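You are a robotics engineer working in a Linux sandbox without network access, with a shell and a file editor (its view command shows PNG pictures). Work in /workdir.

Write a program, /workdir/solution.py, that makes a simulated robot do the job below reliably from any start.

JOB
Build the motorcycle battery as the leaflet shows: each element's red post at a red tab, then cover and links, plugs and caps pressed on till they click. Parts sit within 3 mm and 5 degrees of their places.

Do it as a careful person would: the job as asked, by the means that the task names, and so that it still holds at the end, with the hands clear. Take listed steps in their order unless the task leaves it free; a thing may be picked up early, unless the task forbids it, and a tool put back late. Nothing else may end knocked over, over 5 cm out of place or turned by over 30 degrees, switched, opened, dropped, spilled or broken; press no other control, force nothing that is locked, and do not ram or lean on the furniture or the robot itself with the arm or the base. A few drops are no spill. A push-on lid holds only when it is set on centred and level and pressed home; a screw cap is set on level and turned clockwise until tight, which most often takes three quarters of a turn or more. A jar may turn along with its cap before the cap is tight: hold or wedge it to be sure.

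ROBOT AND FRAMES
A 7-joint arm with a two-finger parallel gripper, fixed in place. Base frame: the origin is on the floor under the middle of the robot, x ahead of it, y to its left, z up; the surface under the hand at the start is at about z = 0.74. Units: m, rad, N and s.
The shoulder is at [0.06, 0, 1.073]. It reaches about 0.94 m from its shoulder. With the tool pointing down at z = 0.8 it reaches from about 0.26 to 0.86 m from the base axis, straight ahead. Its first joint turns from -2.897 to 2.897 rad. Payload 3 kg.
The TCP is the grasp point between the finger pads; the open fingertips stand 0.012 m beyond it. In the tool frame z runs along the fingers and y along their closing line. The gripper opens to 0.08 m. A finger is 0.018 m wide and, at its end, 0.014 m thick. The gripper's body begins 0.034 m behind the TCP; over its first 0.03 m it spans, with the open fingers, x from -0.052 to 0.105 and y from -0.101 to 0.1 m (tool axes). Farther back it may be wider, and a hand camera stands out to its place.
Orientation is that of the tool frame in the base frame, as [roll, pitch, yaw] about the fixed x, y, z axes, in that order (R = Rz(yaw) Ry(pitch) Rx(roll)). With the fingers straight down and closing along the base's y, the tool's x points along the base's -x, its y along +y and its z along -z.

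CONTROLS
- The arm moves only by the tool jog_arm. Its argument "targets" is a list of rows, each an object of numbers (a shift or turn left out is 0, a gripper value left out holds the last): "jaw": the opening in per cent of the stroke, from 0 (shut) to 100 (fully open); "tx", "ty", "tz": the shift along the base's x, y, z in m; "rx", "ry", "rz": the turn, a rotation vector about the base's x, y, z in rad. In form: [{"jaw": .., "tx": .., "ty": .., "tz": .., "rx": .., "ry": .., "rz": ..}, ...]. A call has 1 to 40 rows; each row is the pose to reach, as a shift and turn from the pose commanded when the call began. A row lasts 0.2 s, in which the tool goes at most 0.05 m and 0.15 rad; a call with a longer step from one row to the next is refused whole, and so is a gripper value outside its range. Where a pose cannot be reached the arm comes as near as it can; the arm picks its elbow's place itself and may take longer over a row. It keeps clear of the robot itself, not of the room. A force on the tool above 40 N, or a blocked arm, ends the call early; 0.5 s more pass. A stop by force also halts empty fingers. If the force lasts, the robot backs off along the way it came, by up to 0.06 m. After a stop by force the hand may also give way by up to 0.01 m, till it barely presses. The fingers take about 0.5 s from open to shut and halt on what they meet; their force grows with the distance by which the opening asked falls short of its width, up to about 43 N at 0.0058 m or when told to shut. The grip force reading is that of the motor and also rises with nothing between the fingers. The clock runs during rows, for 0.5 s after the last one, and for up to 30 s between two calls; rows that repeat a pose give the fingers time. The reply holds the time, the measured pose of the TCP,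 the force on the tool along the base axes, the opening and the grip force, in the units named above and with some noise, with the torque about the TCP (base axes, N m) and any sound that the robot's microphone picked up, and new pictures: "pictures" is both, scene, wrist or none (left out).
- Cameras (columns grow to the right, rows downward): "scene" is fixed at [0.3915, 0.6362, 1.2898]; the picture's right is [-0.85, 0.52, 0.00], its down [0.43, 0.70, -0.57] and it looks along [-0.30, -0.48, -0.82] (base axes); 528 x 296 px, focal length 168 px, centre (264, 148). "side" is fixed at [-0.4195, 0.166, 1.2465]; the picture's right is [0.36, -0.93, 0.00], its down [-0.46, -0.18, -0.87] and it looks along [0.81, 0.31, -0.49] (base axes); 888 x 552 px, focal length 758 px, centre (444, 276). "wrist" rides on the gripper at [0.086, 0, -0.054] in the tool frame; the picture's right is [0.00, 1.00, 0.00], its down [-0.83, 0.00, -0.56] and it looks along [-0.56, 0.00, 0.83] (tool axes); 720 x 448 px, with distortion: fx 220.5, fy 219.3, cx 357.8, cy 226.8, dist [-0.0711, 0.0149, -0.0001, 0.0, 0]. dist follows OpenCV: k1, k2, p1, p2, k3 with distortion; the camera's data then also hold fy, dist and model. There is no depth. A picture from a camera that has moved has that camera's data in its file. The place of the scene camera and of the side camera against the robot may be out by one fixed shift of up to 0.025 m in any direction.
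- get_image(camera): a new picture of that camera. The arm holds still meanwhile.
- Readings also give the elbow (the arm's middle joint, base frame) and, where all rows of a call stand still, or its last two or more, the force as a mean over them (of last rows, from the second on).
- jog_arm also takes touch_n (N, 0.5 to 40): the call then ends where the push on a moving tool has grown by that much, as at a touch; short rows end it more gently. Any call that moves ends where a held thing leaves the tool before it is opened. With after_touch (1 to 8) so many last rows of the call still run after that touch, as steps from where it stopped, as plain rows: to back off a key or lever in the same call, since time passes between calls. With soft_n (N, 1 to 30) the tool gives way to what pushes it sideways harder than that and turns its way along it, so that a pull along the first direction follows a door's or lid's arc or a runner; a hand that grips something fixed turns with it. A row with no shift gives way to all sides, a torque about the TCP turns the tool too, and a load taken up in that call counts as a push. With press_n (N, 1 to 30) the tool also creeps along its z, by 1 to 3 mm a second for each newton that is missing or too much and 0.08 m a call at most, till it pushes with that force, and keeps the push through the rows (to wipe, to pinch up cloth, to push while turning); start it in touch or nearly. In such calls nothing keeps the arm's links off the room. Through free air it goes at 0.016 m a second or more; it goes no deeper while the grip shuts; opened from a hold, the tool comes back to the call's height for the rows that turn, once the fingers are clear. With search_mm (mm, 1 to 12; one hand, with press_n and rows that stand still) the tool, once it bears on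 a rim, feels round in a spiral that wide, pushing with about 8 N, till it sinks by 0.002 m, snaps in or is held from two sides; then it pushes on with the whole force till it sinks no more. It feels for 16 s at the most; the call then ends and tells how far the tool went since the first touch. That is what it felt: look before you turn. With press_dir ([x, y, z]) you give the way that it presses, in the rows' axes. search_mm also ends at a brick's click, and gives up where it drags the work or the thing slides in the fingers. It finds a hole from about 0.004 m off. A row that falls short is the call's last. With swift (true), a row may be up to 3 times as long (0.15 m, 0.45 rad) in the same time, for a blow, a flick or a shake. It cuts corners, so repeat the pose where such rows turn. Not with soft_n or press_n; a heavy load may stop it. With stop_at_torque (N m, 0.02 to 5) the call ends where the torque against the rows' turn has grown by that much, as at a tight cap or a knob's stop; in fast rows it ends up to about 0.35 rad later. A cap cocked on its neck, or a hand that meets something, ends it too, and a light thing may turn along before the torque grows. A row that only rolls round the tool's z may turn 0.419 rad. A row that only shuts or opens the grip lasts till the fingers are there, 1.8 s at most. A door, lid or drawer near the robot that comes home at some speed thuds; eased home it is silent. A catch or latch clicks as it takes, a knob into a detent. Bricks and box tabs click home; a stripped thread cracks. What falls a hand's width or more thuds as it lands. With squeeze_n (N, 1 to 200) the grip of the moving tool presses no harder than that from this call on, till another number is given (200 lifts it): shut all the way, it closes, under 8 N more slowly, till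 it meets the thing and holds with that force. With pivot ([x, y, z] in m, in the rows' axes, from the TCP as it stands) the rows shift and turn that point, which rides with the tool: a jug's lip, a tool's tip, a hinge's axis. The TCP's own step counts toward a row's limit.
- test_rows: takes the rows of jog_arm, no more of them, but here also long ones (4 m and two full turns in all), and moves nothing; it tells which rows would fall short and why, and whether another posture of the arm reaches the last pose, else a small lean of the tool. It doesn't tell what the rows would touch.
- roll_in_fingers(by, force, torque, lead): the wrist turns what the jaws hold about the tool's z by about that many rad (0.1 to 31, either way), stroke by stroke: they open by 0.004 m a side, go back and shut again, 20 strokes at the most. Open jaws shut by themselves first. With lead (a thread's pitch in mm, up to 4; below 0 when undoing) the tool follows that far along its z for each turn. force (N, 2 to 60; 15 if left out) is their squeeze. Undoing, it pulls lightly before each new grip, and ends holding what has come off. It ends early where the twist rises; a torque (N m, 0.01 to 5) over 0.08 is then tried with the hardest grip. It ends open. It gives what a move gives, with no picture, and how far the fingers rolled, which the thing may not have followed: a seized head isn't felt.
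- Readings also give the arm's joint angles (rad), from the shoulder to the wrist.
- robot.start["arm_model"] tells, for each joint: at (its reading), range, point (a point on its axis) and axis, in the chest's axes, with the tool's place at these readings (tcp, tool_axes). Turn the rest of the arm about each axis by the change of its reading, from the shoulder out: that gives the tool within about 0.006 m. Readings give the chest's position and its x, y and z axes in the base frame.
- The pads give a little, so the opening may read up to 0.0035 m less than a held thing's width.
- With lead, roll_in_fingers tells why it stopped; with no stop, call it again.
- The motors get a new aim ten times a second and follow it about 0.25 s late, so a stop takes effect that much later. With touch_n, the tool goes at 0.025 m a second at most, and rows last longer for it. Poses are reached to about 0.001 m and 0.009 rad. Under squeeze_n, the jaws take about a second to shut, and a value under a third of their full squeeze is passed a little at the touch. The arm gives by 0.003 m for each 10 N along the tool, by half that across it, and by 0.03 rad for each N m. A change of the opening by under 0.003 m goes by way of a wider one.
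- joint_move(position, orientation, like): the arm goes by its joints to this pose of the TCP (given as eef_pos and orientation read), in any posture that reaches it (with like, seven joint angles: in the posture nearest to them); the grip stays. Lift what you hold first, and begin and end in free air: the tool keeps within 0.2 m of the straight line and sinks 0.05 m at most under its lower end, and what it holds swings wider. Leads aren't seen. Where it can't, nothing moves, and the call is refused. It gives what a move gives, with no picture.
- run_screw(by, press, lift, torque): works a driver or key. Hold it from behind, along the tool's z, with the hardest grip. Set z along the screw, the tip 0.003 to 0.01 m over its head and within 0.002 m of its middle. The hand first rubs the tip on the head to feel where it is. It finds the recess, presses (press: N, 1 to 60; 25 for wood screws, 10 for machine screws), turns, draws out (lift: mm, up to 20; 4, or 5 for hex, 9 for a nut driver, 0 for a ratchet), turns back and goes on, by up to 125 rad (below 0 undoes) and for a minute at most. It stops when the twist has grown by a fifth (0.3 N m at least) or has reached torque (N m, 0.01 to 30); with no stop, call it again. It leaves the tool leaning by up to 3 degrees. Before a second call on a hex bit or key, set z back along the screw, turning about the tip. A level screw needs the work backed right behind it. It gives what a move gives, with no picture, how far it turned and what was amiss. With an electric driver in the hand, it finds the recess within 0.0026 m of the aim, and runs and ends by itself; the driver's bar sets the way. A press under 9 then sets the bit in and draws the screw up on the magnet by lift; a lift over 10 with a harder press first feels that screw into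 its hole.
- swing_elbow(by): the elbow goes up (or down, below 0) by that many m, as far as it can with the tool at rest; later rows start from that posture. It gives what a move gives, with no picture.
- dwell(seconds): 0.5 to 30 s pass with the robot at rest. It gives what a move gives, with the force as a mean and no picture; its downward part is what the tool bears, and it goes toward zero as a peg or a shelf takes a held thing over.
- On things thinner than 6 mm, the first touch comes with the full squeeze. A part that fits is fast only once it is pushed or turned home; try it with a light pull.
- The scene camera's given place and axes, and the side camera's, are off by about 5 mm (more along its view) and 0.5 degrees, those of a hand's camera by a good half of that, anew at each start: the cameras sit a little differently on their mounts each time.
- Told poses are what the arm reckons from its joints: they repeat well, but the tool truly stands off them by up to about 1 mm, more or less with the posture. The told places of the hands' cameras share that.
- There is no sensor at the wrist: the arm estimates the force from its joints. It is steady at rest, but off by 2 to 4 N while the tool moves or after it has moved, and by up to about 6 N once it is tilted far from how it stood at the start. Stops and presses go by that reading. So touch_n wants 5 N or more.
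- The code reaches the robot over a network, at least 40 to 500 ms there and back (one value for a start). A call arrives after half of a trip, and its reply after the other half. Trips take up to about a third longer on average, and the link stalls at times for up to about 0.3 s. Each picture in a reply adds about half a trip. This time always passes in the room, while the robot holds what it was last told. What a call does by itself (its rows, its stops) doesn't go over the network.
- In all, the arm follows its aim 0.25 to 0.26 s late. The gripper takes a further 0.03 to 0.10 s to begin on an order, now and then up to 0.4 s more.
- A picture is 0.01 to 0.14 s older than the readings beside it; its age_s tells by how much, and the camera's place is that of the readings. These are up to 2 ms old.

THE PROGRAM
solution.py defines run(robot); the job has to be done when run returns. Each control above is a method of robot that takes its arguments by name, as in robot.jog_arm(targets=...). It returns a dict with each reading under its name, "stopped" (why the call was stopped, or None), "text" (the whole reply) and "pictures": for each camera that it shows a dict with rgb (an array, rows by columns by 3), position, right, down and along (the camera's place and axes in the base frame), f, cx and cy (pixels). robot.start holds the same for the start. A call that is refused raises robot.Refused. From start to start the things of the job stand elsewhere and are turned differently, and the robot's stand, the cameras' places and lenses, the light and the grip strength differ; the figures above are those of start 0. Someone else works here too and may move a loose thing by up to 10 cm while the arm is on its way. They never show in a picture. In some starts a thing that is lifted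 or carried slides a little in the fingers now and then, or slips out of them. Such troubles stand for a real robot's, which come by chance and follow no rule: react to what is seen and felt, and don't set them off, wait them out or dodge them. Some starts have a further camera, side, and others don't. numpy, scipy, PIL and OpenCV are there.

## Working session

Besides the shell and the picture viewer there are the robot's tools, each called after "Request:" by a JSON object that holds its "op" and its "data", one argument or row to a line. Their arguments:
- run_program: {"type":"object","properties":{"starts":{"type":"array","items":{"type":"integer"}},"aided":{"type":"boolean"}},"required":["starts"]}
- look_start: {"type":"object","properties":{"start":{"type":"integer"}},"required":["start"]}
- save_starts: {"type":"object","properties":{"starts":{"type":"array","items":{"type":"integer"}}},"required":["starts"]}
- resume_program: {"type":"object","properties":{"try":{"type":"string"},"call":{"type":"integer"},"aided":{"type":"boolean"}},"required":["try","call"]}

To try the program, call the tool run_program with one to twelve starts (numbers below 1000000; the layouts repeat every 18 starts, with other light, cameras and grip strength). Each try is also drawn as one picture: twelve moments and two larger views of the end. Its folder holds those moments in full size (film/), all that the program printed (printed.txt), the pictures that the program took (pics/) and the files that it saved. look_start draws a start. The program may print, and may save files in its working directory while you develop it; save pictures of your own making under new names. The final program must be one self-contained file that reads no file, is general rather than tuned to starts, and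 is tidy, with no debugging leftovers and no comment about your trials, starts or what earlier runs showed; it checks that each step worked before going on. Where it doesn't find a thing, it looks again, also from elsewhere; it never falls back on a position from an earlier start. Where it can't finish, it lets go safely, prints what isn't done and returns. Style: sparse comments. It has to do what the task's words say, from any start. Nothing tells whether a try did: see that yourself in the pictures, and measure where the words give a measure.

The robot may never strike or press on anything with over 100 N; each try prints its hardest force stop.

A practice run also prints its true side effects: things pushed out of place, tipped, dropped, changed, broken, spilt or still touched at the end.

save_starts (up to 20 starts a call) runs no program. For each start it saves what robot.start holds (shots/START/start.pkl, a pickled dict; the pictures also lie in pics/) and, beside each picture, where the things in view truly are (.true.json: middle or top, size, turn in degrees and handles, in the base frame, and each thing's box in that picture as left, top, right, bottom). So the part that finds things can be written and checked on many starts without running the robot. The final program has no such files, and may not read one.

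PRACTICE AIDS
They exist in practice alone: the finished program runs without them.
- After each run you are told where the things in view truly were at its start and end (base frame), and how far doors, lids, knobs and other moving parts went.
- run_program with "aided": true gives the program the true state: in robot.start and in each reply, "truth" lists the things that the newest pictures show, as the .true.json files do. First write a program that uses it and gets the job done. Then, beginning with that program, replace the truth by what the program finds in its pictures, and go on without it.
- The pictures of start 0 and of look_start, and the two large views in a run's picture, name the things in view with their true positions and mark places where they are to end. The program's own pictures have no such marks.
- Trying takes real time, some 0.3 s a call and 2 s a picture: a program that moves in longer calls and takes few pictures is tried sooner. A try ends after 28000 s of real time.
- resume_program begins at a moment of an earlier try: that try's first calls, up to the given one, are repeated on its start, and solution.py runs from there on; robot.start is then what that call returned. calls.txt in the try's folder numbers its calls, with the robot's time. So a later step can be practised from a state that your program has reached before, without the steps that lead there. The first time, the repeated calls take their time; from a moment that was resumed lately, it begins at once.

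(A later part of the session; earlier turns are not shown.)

Request:
{"op": "run_program", "data": {
  "starts": [1,2,4,6,8,10,11,13,14,16],
  "aided": true
}}

```text
start 1: the program ran to its end; ended at 23 s after 10 calls; force stops 0; side effects: none; picture: runs/008_start1/film.png
truly, at the start (base frame, m): cell element middle [0.269, 0.354, 0.801], turned -45.0 degrees; cell element middle [0.318, 0.304, 0.801], turned -45.0 degrees; cell element middle [0.368, 0.255, 0.801], turned -45.0 degrees; cell element middle [0.361, 0.445, 0.801], turned -45.0 degrees; cell element middle [0.41, 0.396, 0.801], turned -45.0 degrees; cell element middle [0.46, 0.346, 0.801], turned -45.0 degrees; motorcycle battery cover middle [0.822, 0.06, 0.753], turned -51.0 degrees; cell link middle [0.646, 0.038, 0.751], turned 44.0 degrees; cell link middle [0.673, -0.005, 0.751], turned 55.0 degrees; cell link middle [0.742, -0.052, 0.751], turned -107.0 degrees; cell link middle [0.667, -0.138, 0.751], turned 53.0 degrees; cell link middle [0.847, -0.162, 0.751], turned 124.0 degrees; push-in vent plug middle [0.435, 0.111, 0.753], turned -80.0 degrees; push-in vent plug middle [0.428, 0.016, 0.753], turned -158.0 degrees; push-in vent plug middle [0.558, 0.03, 0.749], turned -45.0 degrees; push-in vent plug middle [0.487, -0.016, 0.753], turned -118.0 degrees
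truly, at the end (base frame, m): cell element middle [0.269, 0.354, 0.801], turned -45.0 degrees; cell element middle [0.318, 0.304, 0.801], turned -45.0 degrees; cell element middle [0.368, 0.255, 0.801], turned -45.0 degrees; cell element middle [0.361, 0.445, 0.801], turned -45.0 degrees; cell element middle [0.41, 0.396, 0.801], turned -45.0 degrees; cell element middle [0.46, 0.346, 0.801], turned -45.0 degrees; motorcycle battery cover middle [0.822, 0.06, 0.753], turned -51.0 degrees; cell link middle [0.646, 0.038, 0.751], turned 44.0 degrees; cell link middle [0.673, -0.005, 0.751], turned 55.0 degrees; cell link middle [0.742, -0.052, 0.751], turned -107.0 degrees; cell link middle [0.667, -0.138, 0.751], turned 53.0 degrees; cell link middle [0.847, -0.162, 0.751], turned 124.0 degrees; push-in vent plug middle [0.435, 0.111, 0.753], turned -80.0 degrees; push-in vent plug middle [0.428, 0.016, 0.753], turned -158.0 degrees; push-in vent plug middle [0.558, 0.03, 0.749], turned -45.0 degrees; push-in vent plug middle [0.487, -0.016, 0.753], turned -118.0 degrees
6
10 at [732.4 -45.6 960. ] err [0.37 0.38 0.  ] [-4. -1. -5.] F [0.8, -0.4, -1.3] M [0.1, 0.09, 0.1] w 0.08 0.1

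start 2: the program ran to its end; ended at 22 s after 10 calls; force stops 0; side effects: none; picture: runs/008_start2/film.png
truly, at the start (base frame, m): cell element middle [0.269, 0.354, 0.801], turned -45.0 degrees; cell element middle [0.318, 0.304, 0.801], turned -45.0 degrees; cell element middle [0.368, 0.255, 0.801], turned -45.0 degrees; cell element middle [0.361, 0.446, 0.801], turned -45.0 degrees; cell element middle [0.41, 0.396, 0.801], turned -45.0 degrees; cell element middle [0.46, 0.347, 0.801], turned -45.0 degrees; motorcycle battery cover middle [0.849, 0.041, 0.753], turned -66.0 degrees; cell link middle [0.65, 0.01, 0.751], turned -154.0 degrees; cell link middle [0.704, -0.005, 0.751], turned 45.0 degrees; cell link middle [0.721, -0.058, 0.751], turned -106.0 degrees; cell link middle [0.741, -0.113, 0.751], turned 45.0 degrees; cell link middle [0.753, -0.179, 0.751], turned 94.0 degrees; push-in vent plug middle [0.399, 0.053, 0.753], turned 166.0 degrees; push-in vent plug middle [0.458, 0.016, 0.753], turned 55.0 degrees; push-in vent plug middle [0.485, -0.024, 0.753], turned -63.0 degrees; push-in vent plug middle [0.574, 0.012, 0.749], turned 135.0 degrees
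truly, at the end (base frame, m): cell element middle [0.269, 0.354, 0.801], turned -45.0 degrees; cell element middle [0.318, 0.304, 0.801], turned -45.0 degrees; cell element middle [0.368, 0.255, 0.801], turned -45.0 degrees; cell element middle [0.361, 0.446, 0.801], turned -45.0 degrees; cell element middle [0.41, 0.396, 0.801], turned -45.0 degrees; cell element middle [0.46, 0.347, 0.801], turned -45.0 degrees; motorcycle battery cover middle [0.849, 0.041, 0.753], turned -66.0 degrees; cell link middle [0.65, 0.01, 0.751], turned -154.0 degrees; cell link middle [0.704, -0.005, 0.751], turned 45.0 degrees; cell link middle [0.721, -0.058, 0.751], turned -106.0 degrees; cell link middle [0.741, -0.113, 0.751], turned 45.0 degrees; cell link middle [0.753, -0.179, 0.751], turned 94.0 degrees; push-in vent plug middle [0.399, 0.053, 0.753], turned 166.0 degrees; push-in vent plug middle [0.458, 0.016, 0.753], turned 55.0 degrees; push-in vent plug middle [0.485, -0.024, 0.753], turned -63.0 degrees; push-in vent plug middle [0.574, 0.012, 0.749], turned 135.0 degrees
6
10 at [732.7 -46.3 959.6] err [ 0.67 -0.65 -0.4 ] [ 1.  4. -4.] F [0.0, -0.8, -0.6] M [0.08, -0.01, 0.06] w 0.08 0.1

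start 4: the program ran to its end; ended at 25 s after 10 calls; force stops 0; side effects: none; picture: runs/008_start4/film.png
truly, at the start (base frame, m): cell element middle [0.375, 0.46, 0.801], turned -45.0 degrees; cell element middle [0.424, 0.41, 0.801], turned -45.0 degrees; cell element middle [0.474, 0.361, 0.801], turned -45.0 degrees; cell element middle [0.467, 0.552, 0.801], turned -45.0 degrees; cell element middle [0.516, 0.502, 0.801], turned -45.0 degrees; cell element middle [0.566, 0.453, 0.801], turned -45.0 degrees; motorcycle battery cover middle [0.919, 0.135, 0.753], turned -45.0 degrees; cell link middle [0.749, 0.111, 0.751], turned -12.0 degrees; cell link middle [0.802, 0.09, 0.751], turned 45.0 degrees; cell link middle [0.826, 0.033, 0.751], turned 45.0 degrees; cell link middle [0.868, -0.054, 0.751], turned 32.0 degrees; cell link middle [0.916, -0.086, 0.751], turned -66.0 degrees; push-in vent plug middle [0.6, 0.193, 0.753], turned 17.0 degrees; push-in vent plug middle [0.558, 0.113, 0.753], turned 172.0 degrees; push-in vent plug middle [0.645, 0.104, 0.758], turned -45.0 degrees; push-in vent plug middle [0.677, 0.073, 0.758], turned -45.0 degrees
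truly, at the end (base frame, m): cell element middle [0.375, 0.46, 0.801], turned -45.0 degrees; cell element middle [0.424, 0.41, 0.801], turned -45.0 degrees; cell element middle [0.474, 0.361, 0.801], turned -45.0 degrees; cell element middle [0.467, 0.552, 0.801], turned -45.0 degrees; cell element middle [0.516, 0.502, 0.801], turned -45.0 degrees; cell element middle [0.566, 0.453, 0.801], turned -45.0 degrees; motorcycle battery cover middle [0.919, 0.135, 0.753], turned -45.0 degrees; cell link middle [0.749, 0.111, 0.751], turned -12.0 degrees; cell link middle [0.802, 0.09, 0.751], turned 45.0 degrees; cell link middle [0.826, 0.033, 0.751], turned 45.0 degrees; cell link middle [0.868, -0.054, 0.751], turned 32.0 degrees; cell link middle [0.916, -0.086, 0.751], turned -66.0 degrees; push-in vent plug middle [0.6, 0.193, 0.753], turned 17.0 degrees; push-in vent plug middle [0.558, 0.113, 0.753], turned 172.0 degrees; push-in vent plug middle [0.645, 0.104, 0.758], turned -45.0 degrees; push-in vent plug middle [0.677, 0.073, 0.758], turned -45.0 degrees
6
10 at [838.3  59.8 960.1] err [ 0.27 -0.55  0.1 ] [4. 1. 1.] F [-0.1, 0.1, 1.9] M [-0.12, 0.2, -0.11] w 0.0799 0.3

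start 6: the program ran to its end; ended at 26 s after 10 calls; force stops 0; side effects: none; picture: runs/008_start6/film.png
truly, at the start (base frame, m): cell element middle [-0.01, 0.49, 0.801], turned 0.0 degrees; cell element middle [0.06, 0.49, 0.801], turned 0.0 degrees; cell element middle [0.13, 0.49, 0.801], turned 0.0 degrees; cell element middle [-0.01, 0.62, 0.801], turned 0.0 degrees; cell element middle [0.06, 0.62, 0.801], turned 0.0 degrees; cell element middle [0.13, 0.62, 0.801], turned 0.0 degrees; motorcycle battery cover middle [0.612, 0.665, 0.753], turned -8.0 degrees; cell link middle [0.496, 0.536, 0.751], turned 95.0 degrees; cell link middle [0.552, 0.489, 0.751], turned -23.0 degrees; cell link middle [0.634, 0.54, 0.751], turned -36.0 degrees; cell link middle [0.7, 0.438, 0.751], turned 104.0 degrees; cell link middle [0.735, 0.524, 0.751], turned 54.0 degrees; push-in vent plug middle [0.291, 0.379, 0.753], turned -160.0 degrees; push-in vent plug middle [0.386, 0.398, 0.753], turned -26.0 degrees; push-in vent plug middle [0.377, 0.341, 0.753], turned -167.0 degrees; push-in vent plug middle [0.432, 0.368, 0.753], turned -135.0 degrees
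truly, at the end (base frame, m): cell element middle [-0.01, 0.49, 0.801], turned 0.0 degrees; cell element middle [0.06, 0.49, 0.801], turned 0.0 degrees; cell element middle [0.13, 0.49, 0.801], turned 0.0 degrees; cell element middle [-0.01, 0.62, 0.801], turned 0.0 degrees; cell element middle [0.06, 0.62, 0.801], turned 0.0 degrees; cell element middle [0.13, 0.62, 0.801], turned 0.0 degrees; motorcycle battery cover middle [0.612, 0.665, 0.753], turned -8.0 degrees; cell link middle [0.496, 0.536, 0.751], turned 95.0 degrees; cell link middle [0.552, 0.489, 0.751], turned -23.0 degrees; cell link middle [0.634, 0.54, 0.751], turned -36.0 degrees; cell link middle [0.7, 0.438, 0.751], turned 104.0 degrees; cell link middle [0.735, 0.524, 0.751], turned 54.0 degrees; push-in vent plug middle [0.291, 0.379, 0.753], turned -160.0 degrees; push-in vent plug middle [0.386, 0.398, 0.753], turned -26.0 degrees; push-in vent plug middle [0.377, 0.341, 0.753], turned -167.0 degrees; push-in vent plug middle [0.432, 0.368, 0.753], turned -135.0 degrees
6
10 at [600.4 535.6 959.7] err [ 0.4  0.6 -0.3] [ 2.  3. -1.] F [-0.6, 1.5, 0.0] M [-0.14, -0.14, 0.03] w 0.0801 0.1

start 8: the program ran to its end; ended at 24 s after 10 calls; force stops 0; side effects: none; picture: runs/008_start8/film.png
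truly, at the start (base frame, m): cell element middle [0.304, 0.389, 0.801], turned -45.0 degrees; cell element middle [0.354, 0.339, 0.801], turned -45.0 degrees; cell element middle [0.403, 0.29, 0.801], turned -45.0 degrees; cell element middle [0.396, 0.481, 0.801], turned -45.0 degrees; cell element middle [0.445, 0.431, 0.801], turned -45.0 degrees; cell element middle [0.495, 0.382, 0.801], turned -45.0 degrees; motorcycle battery cover middle [0.909, 0.125, 0.753], turned -78.0 degrees; cell link middle [0.702, 0.082, 0.751], turned -83.0 degrees; cell link middle [0.776, 0.06, 0.751], turned -27.0 degrees; cell link middle [0.741, -0.009, 0.751], turned 32.0 degrees; cell link middle [0.771, -0.156, 0.751], turned -112.0 degrees; cell link middle [0.872, -0.057, 0.751], turned 148.0 degrees; push-in vent plug middle [0.542, 0.13, 0.753], turned 32.0 degrees; push-in vent plug middle [0.474, 0.051, 0.753], turned -60.0 degrees; push-in vent plug middle [0.677, 0.034, 0.753], turned -141.0 degrees; push-in vent plug middle [0.525, -0.001, 0.753], turned 24.0 degrees
truly, at the end (base frame, m): cell element middle [0.304, 0.389, 0.801], turned -45.0 degrees; cell element middle [0.354, 0.339, 0.801], turned -45.0 degrees; cell element middle [0.403, 0.29, 0.801], turned -45.0 degrees; cell element middle [0.396, 0.481, 0.801], turned -45.0 degrees; cell element middle [0.445, 0.431, 0.801], turned -45.0 degrees; cell element middle [0.495, 0.382, 0.801], turned -45.0 degrees; motorcycle battery cover middle [0.909, 0.125, 0.753], turned -78.0 degrees; cell link middle [0.702, 0.082, 0.751], turned -83.0 degrees; cell link middle [0.776, 0.06, 0.751], turned -27.0 degrees; cell link middle [0.741, -0.009, 0.751], turned 32.0 degrees; cell link middle [0.771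, -0.156, 0.751], turned -112.0 degrees; cell link middle [0.872, -0.057, 0.751], turned 148.0 degrees; push-in vent plug middle [0.542, 0.13, 0.753], turned 32.0 degrees; push-in vent plug middle [0.474, 0.051, 0.753], turned -60.0 degrees; push-in vent plug middle [0.677, 0.034, 0.753], turned -141.0 degrees; push-in vent plug middle [0.525, -0.001, 0.753], turned 24.0 degrees
6
10 at [767.1 -10.8 960.6] err [-0.1  -0.15  0.6 ] [-1. -3. -2.] F [-1.1, -0.3, 0.0] M [-0.05, -0.12, 0.15] w 0.0799 0.1

start 10: the program ran to its end; ended at 24 s after 10 calls; force stops 0; side effects: none; picture: runs/008_start10/film.png
truly, at the start (base frame, m): cell element middle [-0.01, 0.49, 0.801], turned 0.0 degrees; cell element middle [0.06, 0.49, 0.801], turned 0.0 degrees; cell element middle [0.13, 0.49, 0.801], turned 0.0 degrees; cell element middle [-0.01, 0.62, 0.801], turned 0.0 degrees; cell element middle [0.06, 0.62, 0.801], turned 0.0 degrees; cell element middle [0.13, 0.62, 0.801], turned 0.0 degrees; motorcycle battery cover middle [0.605, 0.645, 0.753], turned 0.0 degrees; cell link middle [0.52, 0.529, 0.751], turned 36.0 degrees; cell link middle [0.587, 0.517, 0.751], turned 28.0 degrees; cell link middle [0.613, 0.565, 0.751], turned -170.0 degrees; cell link middle [0.612, 0.391, 0.751], turned 15.0 degrees; cell link middle [0.751, 0.498, 0.751], turned 123.0 degrees; push-in vent plug middle [0.308, 0.476, 0.753], turned -28.0 degrees; push-in vent plug middle [0.289, 0.429, 0.753], turned -157.0 degrees; push-in vent plug middle [0.43, 0.365, 0.753], turned -161.0 degrees; push-in vent plug middle [0.521, 0.461, 0.753], turned -59.0 degrees
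truly, at the end (base frame, m): cell element middle [-0.01, 0.49, 0.801], turned 0.0 degrees; cell element middle [0.06, 0.49, 0.801], turned 0.0 degrees; cell element middle [0.13, 0.49, 0.801], turned 0.0 degrees; cell element middle [-0.01, 0.62, 0.801], turned 0.0 degrees; cell element middle [0.06, 0.62, 0.801], turned 0.0 degrees; cell element middle [0.13, 0.62, 0.801], turned 0.0 degrees; motorcycle battery cover middle [0.605, 0.645, 0.753], turned 0.0 degrees; cell link middle [0.52, 0.529, 0.751], turned 36.0 degrees; cell link middle [0.587, 0.517, 0.751], turned 28.0 degrees; cell link middle [0.613, 0.565, 0.751], turned -170.0 degrees; cell link middle [0.612, 0.391, 0.751], turned 15.0 degrees; cell link middle [0.751, 0.498, 0.751], turned 123.0 degrees; push-in vent plug middle [0.308, 0.476, 0.753], turned -28.0 degrees; push-in vent plug middle [0.289, 0.429, 0.753], turned -157.0 degrees; push-in vent plug middle [0.43, 0.365, 0.753], turned -161.0 degrees; push-in vent plug middle [0.521, 0.461, 0.753], turned -59.0 degrees
6
10 at [599.5 535.1 960.2] err [-0.5  0.1  0.2] [ 0.  0. -4.] F [0.0, 0.3, -0.7] M [-0.09, 0.1, -0.03] w 0.0801 0.1

start 11: the program ran to its end; ended at 25 s after 10 calls; force stops 0; side effects: none; picture: runs/008_start11/film.png
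truly, at the start (base frame, m): cell element middle [0.04, 0.49, 0.801], turned 0.0 degrees; cell element middle [0.11, 0.49, 0.801], turned 0.0 degrees; cell element middle [0.18, 0.49, 0.801], turned 0.0 degrees; cell element middle [0.04, 0.62, 0.801], turned 0.0 degrees; cell element middle [0.11, 0.62, 0.801], turned 0.0 degrees; cell element middle [0.18, 0.62, 0.801], turned 0.0 degrees; motorcycle battery cover middle [0.655, 0.657, 0.753], turned 6.0 degrees; cell link middle [0.548, 0.547, 0.751], turned 99.0 degrees; cell link middle [0.603, 0.547, 0.751], turned 84.0 degrees; cell link middle [0.626, 0.473, 0.751], turned 107.0 degrees; cell link middle [0.718, 0.415, 0.751], turned -112.0 degrees; cell link middle [0.794, 0.419, 0.751], turned 55.0 degrees; push-in vent plug middle [0.335, 0.437, 0.753], turned 173.0 degrees; push-in vent plug middle [0.416, 0.458, 0.753], turned -170.0 degrees; push-in vent plug middle [0.458, 0.367, 0.753], turned 102.0 degrees; push-in vent plug middle [0.536, 0.382, 0.753], turned 34.0 degrees
truly, at the end (base frame, m): cell element middle [0.04, 0.49, 0.801], turned 0.0 degrees; cell element middle [0.11, 0.49, 0.801], turned 0.0 degrees; cell element middle [0.18, 0.49, 0.801], turned 0.0 degrees; cell element middle [0.04, 0.62, 0.801], turned 0.0 degrees; cell element middle [0.11, 0.62, 0.801], turned 0.0 degrees; cell element middle [0.18, 0.62, 0.801], turned 0.0 degrees; motorcycle battery cover middle [0.655, 0.657, 0.753], turned 6.0 degrees; cell link middle [0.548, 0.547, 0.751], turned 99.0 degrees; cell link middle [0.603, 0.547, 0.751], turned 84.0 degrees; cell link middle [0.626, 0.473, 0.751], turned 107.0 degrees; cell link middle [0.718, 0.415, 0.751], turned -112.0 degrees; cell link middle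 [0.794, 0.419, 0.751], turned 55.0 degrees; push-in vent plug middle [0.335, 0.437, 0.753], turned 173.0 degrees; push-in vent plug middle [0.416, 0.458, 0.753], turned -170.0 degrees; push-in vent plug middle [0.458, 0.367, 0.753], turned 102.0 degrees; push-in vent plug middle [0.536, 0.382, 0.753], turned 34.0 degrees
6
10 at [649.6 535.3 960.4] err [-0.4  0.3  0.4] [-0.  2.  0.] F [-0.2, 0.1, 0.3] M [0.01, -0.11, -0.06] w 0.08 0.0

start 13: the program ran to its end; ended at 24 s after 10 calls; force stops 0; side effects: none; picture: runs/008_start13/film.png
truly, at the start (base frame, m): cell element middle [0.304, 0.389, 0.801], turned -45.0 degrees; cell element middle [0.353, 0.339, 0.801], turned -45.0 degrees; cell element middle [0.403, 0.29, 0.801], turned -45.0 degrees; cell element middle [0.396, 0.481, 0.801], turned -45.0 degrees; cell element middle [0.445, 0.431, 0.801], turned -45.0 degrees; cell element middle [0.495, 0.382, 0.801], turned -45.0 degrees; motorcycle battery cover middle [0.885, 0.05, 0.753], turned -59.0 degrees; cell link middle [0.681, 0.04, 0.751], turned -39.0 degrees; cell link middle [0.746, 0.008, 0.751], turned 48.0 degrees; cell link middle [0.754, 0.153, 0.751], turned 83.0 degrees; cell link middle [0.797, -0.062, 0.751], turned 150.0 degrees; cell link middle [0.722, -0.177, 0.751], turned -22.0 degrees; push-in vent plug middle [0.422, 0.081, 0.753], turned 178.0 degrees; push-in vent plug middle [0.508, 0.021, 0.753], turned 31.0 degrees; push-in vent plug middle [0.481, 0.055, 0.753], turned -43.0 degrees; push-in vent plug middle [0.571, -0.017, 0.749], turned -47.0 degrees
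truly, at the end (base frame, m): cell element middle [0.304, 0.389, 0.801], turned -45.0 degrees; cell element middle [0.353, 0.339, 0.801], turned -45.0 degrees; cell element middle [0.403, 0.29, 0.801], turned -45.0 degrees; cell element middle [0.396, 0.481, 0.801], turned -45.0 degrees; cell element middle [0.445, 0.431, 0.801], turned -45.0 degrees; cell element middle [0.495, 0.382, 0.801], turned -45.0 degrees; motorcycle battery cover middle [0.885, 0.05, 0.753], turned -59.0 degrees; cell link middle [0.681, 0.04, 0.751], turned -39.0 degrees; cell link middle [0.746, 0.008, 0.751], turned 48.0 degrees; cell link middle [0.754, 0.153, 0.751], turned 83.0 degrees; cell link middle [0.797, -0.062, 0.751], turned 150.0 degrees; cell link middle [0.722, -0.177, 0.751], turned -22.0 degrees; push-in vent plug middle [0.422, 0.081, 0.753], turned 178.0 degrees; push-in vent plug middle [0.508, 0.021, 0.753], turned 31.0 degrees; push-in vent plug middle [0.481, 0.055, 0.753], turned -43.0 degrees; push-in vent plug middle [0.571, -0.017, 0.749], turned -47.0 degrees
6
10 at [767.  -10.8 959.7] err [-0.03 -0.15 -0.3 ] [ 1. -1. -4.] F [-1.8, -0.3, -2.0] M [0.12, -0.5, -0.05] w 0.08 0.0

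start 14: the program ran to its end; ended at 24 s after 10 calls; force stops 0; side effects: none; picture: runs/008_start14/film.png
truly, at the start (base frame, m): cell element middle [-0.01, 0.44, 0.801], turned 0.0 degrees; cell element middle [0.06, 0.44, 0.801], turned 0.0 degrees; cell element middle [0.13, 0.44, 0.801], turned 0.0 degrees; cell element middle [-0.01, 0.57, 0.801], turned 0.0 degrees; cell element middle [0.06, 0.57, 0.801], turned 0.0 degrees; cell element middle [0.13, 0.57, 0.801], turned 0.0 degrees; motorcycle battery cover middle [0.631, 0.62, 0.753], turned -15.0 degrees; cell link middle [0.502, 0.489, 0.751], turned 91.0 degrees; cell link middle [0.554, 0.48, 0.751], turned 101.0 degrees; cell link middle [0.596, 0.411, 0.751], turned 133.0 degrees; cell link middle [0.679, 0.455, 0.751], turned 63.0 degrees; cell link middle [0.76, 0.401, 0.751], turned 88.0 degrees; push-in vent plug middle [0.265, 0.397, 0.753], turned -5.0 degrees; push-in vent plug middle [0.393, 0.329, 0.749], turned 164.0 degrees; push-in vent plug middle [0.453, 0.324, 0.753], turned 95.0 degrees; push-in vent plug middle [0.489, 0.435, 0.753], turned 59.0 degrees
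truly, at the end (base frame, m): cell element middle [-0.01, 0.44, 0.801], turned 0.0 degrees; cell element middle [0.06, 0.44, 0.801], turned 0.0 degrees; cell element middle [0.13, 0.44, 0.801], turned 0.0 degrees; cell element middle [-0.01, 0.57, 0.801], turned 0.0 degrees; cell element middle [0.06, 0.57, 0.801], turned 0.0 degrees; cell element middle [0.13, 0.57, 0.801], turned 0.0 degrees; motorcycle battery cover middle [0.631, 0.62, 0.753], turned -15.0 degrees; cell link middle [0.502, 0.489, 0.751], turned 91.0 degrees; cell link middle [0.554, 0.48, 0.751], turned 101.0 degrees; cell link middle [0.596, 0.411, 0.751], turned 133.0 degrees; cell link middle [0.679, 0.455, 0.751], turned 63.0 degrees; cell link middle [0.76, 0.401, 0.751], turned 88.0 degrees; push-in vent plug middle [0.265, 0.397, 0.753], turned -5.0 degrees; push-in vent plug middle [0.393, 0.329, 0.749], turned 164.0 degrees; push-in vent plug middle [0.453, 0.324, 0.753], turned 95.0 degrees; push-in vent plug middle [0.489, 0.435, 0.753], turned 59.0 degrees
6
10 at [599.5 484.8 959.6] err [-0.5 -0.2 -0.4] [ 3.  2. -6.] F [0.3, -3.1, -0.6] M [0.36, -0.08, 0.02] w 0.0801 0.1

start 16: the program ran to its end; ended at 23 s after 10 calls; force stops 0; side effects: none; picture: runs/008_start16/film.png
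truly, at the start (base frame, m): cell element middle [0.269, 0.636, 0.801], turned -45.0 degrees; cell element middle [0.318, 0.587, 0.801], turned -45.0 degrees; cell element middle [0.368, 0.537, 0.801], turned -45.0 degrees; cell element middle [0.361, 0.728, 0.801], turned -45.0 degrees; cell element middle [0.41, 0.679, 0.801], turned -45.0 degrees; cell element middle [0.46, 0.629, 0.801], turned -45.0 degrees; motorcycle battery cover middle [0.884, 0.288, 0.753], turned -22.0 degrees; cell link middle [0.638, 0.278, 0.751], turned -142.0 degrees; cell link middle [0.72, 0.352, 0.751], turned -38.0 degrees; cell link middle [0.708, 0.23, 0.751], turned 65.0 degrees; cell link middle [0.771, 0.168, 0.751], turned -81.0 degrees; cell link middle [0.816, 0.065, 0.751], turned 21.0 degrees; push-in vent plug middle [0.393, 0.363, 0.753], turned 48.0 degrees; push-in vent plug middle [0.535, 0.324, 0.753], turned -28.0 degrees; push-in vent plug middle [0.679, 0.334, 0.753], turned 12.0 degrees; push-in vent plug middle [0.554, 0.19, 0.753], turned 7.0 degrees
truly, at the end (base frame, m): cell element middle [0.269, 0.636, 0.801], turned -45.0 degrees; cell element middle [0.318, 0.587, 0.801], turned -45.0 degrees; cell element middle [0.368, 0.537, 0.801], turned -45.0 degrees; cell element middle [0.361, 0.728, 0.801], turned -45.0 degrees; cell element middle [0.41, 0.679, 0.801], turned -45.0 degrees; cell element middle [0.46, 0.629, 0.801], turned -45.0 degrees; motorcycle battery cover middle [0.884, 0.288, 0.753], turned -22.0 degrees; cell link middle [0.638, 0.278, 0.751], turned -142.0 degrees; cell link middle [0.72, 0.352, 0.751], turned -38.0 degrees; cell link middle [0.708, 0.23, 0.751], turned 65.0 degrees; cell link middle [0.771, 0.168, 0.751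], turned -81.0 degrees; cell link middle [0.816, 0.065, 0.751], turned 21.0 degrees; push-in vent plug middle [0.393, 0.363, 0.753], turned 48.0 degrees; push-in vent plug middle [0.535, 0.324, 0.753], turned -28.0 degrees; push-in vent plug middle [0.679, 0.334, 0.753], turned 12.0 degrees; push-in vent plug middle [0.554, 0.19, 0.753], turned 7.0 degrees
6
10 at [732.2 236.5 960.2] err [ 0.17 -0.19  0.2 ] [ 1. -1.  3.] F [-2.6, 0.8, 1.8] M [-0.33, -0.28, 0.08] w 0.0799 0.0
```

```bash
cd /workdir; ls; ls src dev runs; cat src/a_geom.py
```

```text
all_truth.txt
dev
pics
runs
shots
solution.py
src
start0
tools_list.py
tools_list2.py
dev:
base0.py
dv.py
exp_head.py
measure.py
rect.py

runs:
002_start1
003_start0
004_start0
005_start0
006_start0
007_start0
008_start1
008_start10
008_start11
008_start13
008_start14
008_start16
008_start2
008_start4
008_start6
008_start8

src:
a_geom.py
c_vision.py
import cv2
import numpy as np
from scipy import ndimage
from scipy.spatial.transform import Rotation

MM = 0.001
UP = np.array([0.0, 0.0, 1.0])


# ---------------------------------------------------------------- poses

def pose(position=(0, 0, 0), rotvec=(0, 0, 0)):
    T = np.eye(4)
    T[:3, :3] = Rotation.from_rotvec(rotvec).as_matrix()
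    T[:3, 3] = position
    return T


def shift(x=0.0, y=0.0, z=0.0):
    return pose((x, y, z))


def turn(axis, degrees):
    return pose(rotvec=np.radians(degrees) * np.eye(3)["xyz".index(axis)])


def inverse(T):
    return np.linalg.inv(T)


def carry(T, points):
    return np.asarray(points, float) @ T[:3, :3].T + T[:3, 3]


def rotvec(T):
    return Rotation.from_matrix(T[:3, :3]).as_rotvec()


def angle_between(A, B):
    return np.degrees(np.linalg.norm(rotvec(inverse(A) @ B)))


def distance(A, B):
    return np.linalg.norm(A[:3, 3] - B[:3, 3])


def yaw_of(T):
    return np.degrees(np.arctan2(T[1, 0], T[0, 0]))


def unit(v):
    v = np.asarray(v, float)
    return v / np.maximum(np.linalg.norm(v, axis=-1, keepdims=True), 1e-12)


def nudge(T, d):
    """T shifted by d[:3] and turned about its own origin by d[3:], both along the outer axes."""
    moved = pose(rotvec=d[3:]) @ T
    moved[:3, 3] = T[:3, 3] + d[:3]
    return moved


# ---------------------------------------------------------------- solid models (built in mm)

def rectangle(length, width, z, x=0.0, y=0.0):
    return np.array([[x + sx * length / 2, y + sy * width / 2, z]
                     for sx, sy in ((-1, -1), (1, -1), (1, 1), (-1, 1))])


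def circle(diameter, z, x=0.0, y=0.0, sides=24):
    a = np.arange(sides) * 2 * np.pi / sides
    return np.c_[x + diameter / 2 * np.cos(a), y + diameter / 2 * np.sin(a), np.full(sides, float(z))]


class Shape:
    """Convex solids, and the edges that a picture of them shows.

    A cue names the colour that an edge has on its inner side; edges without one aren't looked for.
    """

    def __init__(self, spacing=2.03):
        self.spacing = spacing
        self.solids, self.corners, self.rows, self.cues = [], [], [], []

    def edge(self, a, b, face, other, cue, crease):
        count = max(1, round(np.linalg.norm(b - a) / self.spacing))
        for t in (np.arange(count) + 0.5) / count:
            self.rows.append(np.r_[(a + t * (b - a)) * MM, unit(b - a), face, other, crease])
            self.cues.append(cue)

    def solid(self, low, high, cue=None, creases=False, rims=(True, True)):
        """The hull of two level polygons, one above the other."""
        nxt = np.roll(np.arange(len(low)), -1)
        sides = unit(np.cross(low[nxt] - low, high - low))
        normals = np.vstack([sides, UP, -UP])
        on_face = np.vstack([low, high[0], low[0]])
        self.solids.append((normals, np.sum(normals * on_face, 1) * MM, cue))
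        self.corners.append(np.vstack([low, high]) * MM)
        for i, j in enumerate(nxt if cue else ()):
            self.edge(low[j], high[j], sides[i], sides[j], cue, False)
            if rims[0]:
                self.edge(low[j], low[i], -UP, sides[i], cue, False)
            if rims[1]:
                self.edge(high[i], high[j], UP, sides[i], cue, creases)
        return self

    def box(self, length, width, z0, z1, x=0.0, y=0.0, **options):
        return self.solid(rectangle(length, width, z0, x, y), rectangle(length, width, z1, x, y), **options)

    def cone(self, d0, d1, z0, z1, x=0.0, y=0.0, **options):
        return self.solid(circle(d0, z0, x, y), circle(d1, z1, x, y), **options)

    def outline(self, points, cue, normal=UP):
        """A mark on a face; the cue lies to the left of the points' way round."""
        for a, b in zip(points, np.roll(points, -1, 0)):
            self.edge(a, b, normal, 0 * UP, cue, False)
        return self

    def done(self):
        rows = np.array(self.rows).reshape(-1, 13)
        self.points, self.along, self.face, self.other = (rows[:, i:i + 3] for i in (0, 3, 6, 9))
        self.crease, self.cues = rows[:, 12] > 0, np.array(self.cues)
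        self.hull = np.vstack(self.corners)
        self.middle = (self.hull.min(0) + self.hull.max(0)) / 2
        self.radius = np.linalg.norm(self.hull - self.middle, axis=1).max()
        return self

    def hides(self, eye, points, margin=-0.2 * MM, only=None):
        """Which sight lines from the eye to the points (own axes) pass through the shape."""
        hidden = np.zeros(len(points), bool)
        rays = points - eye
        t = np.clip(rays @ (self.middle - eye) / np.sum(rays * rays, 1), 0, 1)
        near = np.flatnonzero(np.linalg.norm(eye + t[:, None] * rays - self.middle, axis=1) < self.radius + abs(margin))
        for normals, offsets, cue in self.solids:
            if not len(near) or only not in (None, cue):
                continue
            rate = rays[near] @ normals.T
            t = (offsets + margin - normals @ eye) / np.where(np.abs(rate) < 1e-12, 1e-12, rate)
            enter = np.where(rate <= -1e-12, t, 0).max(1)
            leave = np.where(rate > -1e-12, t, 1).min(1)
            hidden[near] |= enter < np.minimum(leave, 1)
        return hidden

    def clearance(self, points):
        """About how far each point (own axes) is outside the shape."""
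        return np.min([(points @ normals.T - offsets).max(1) for normals, offsets, _ in self.solids], 0)
```

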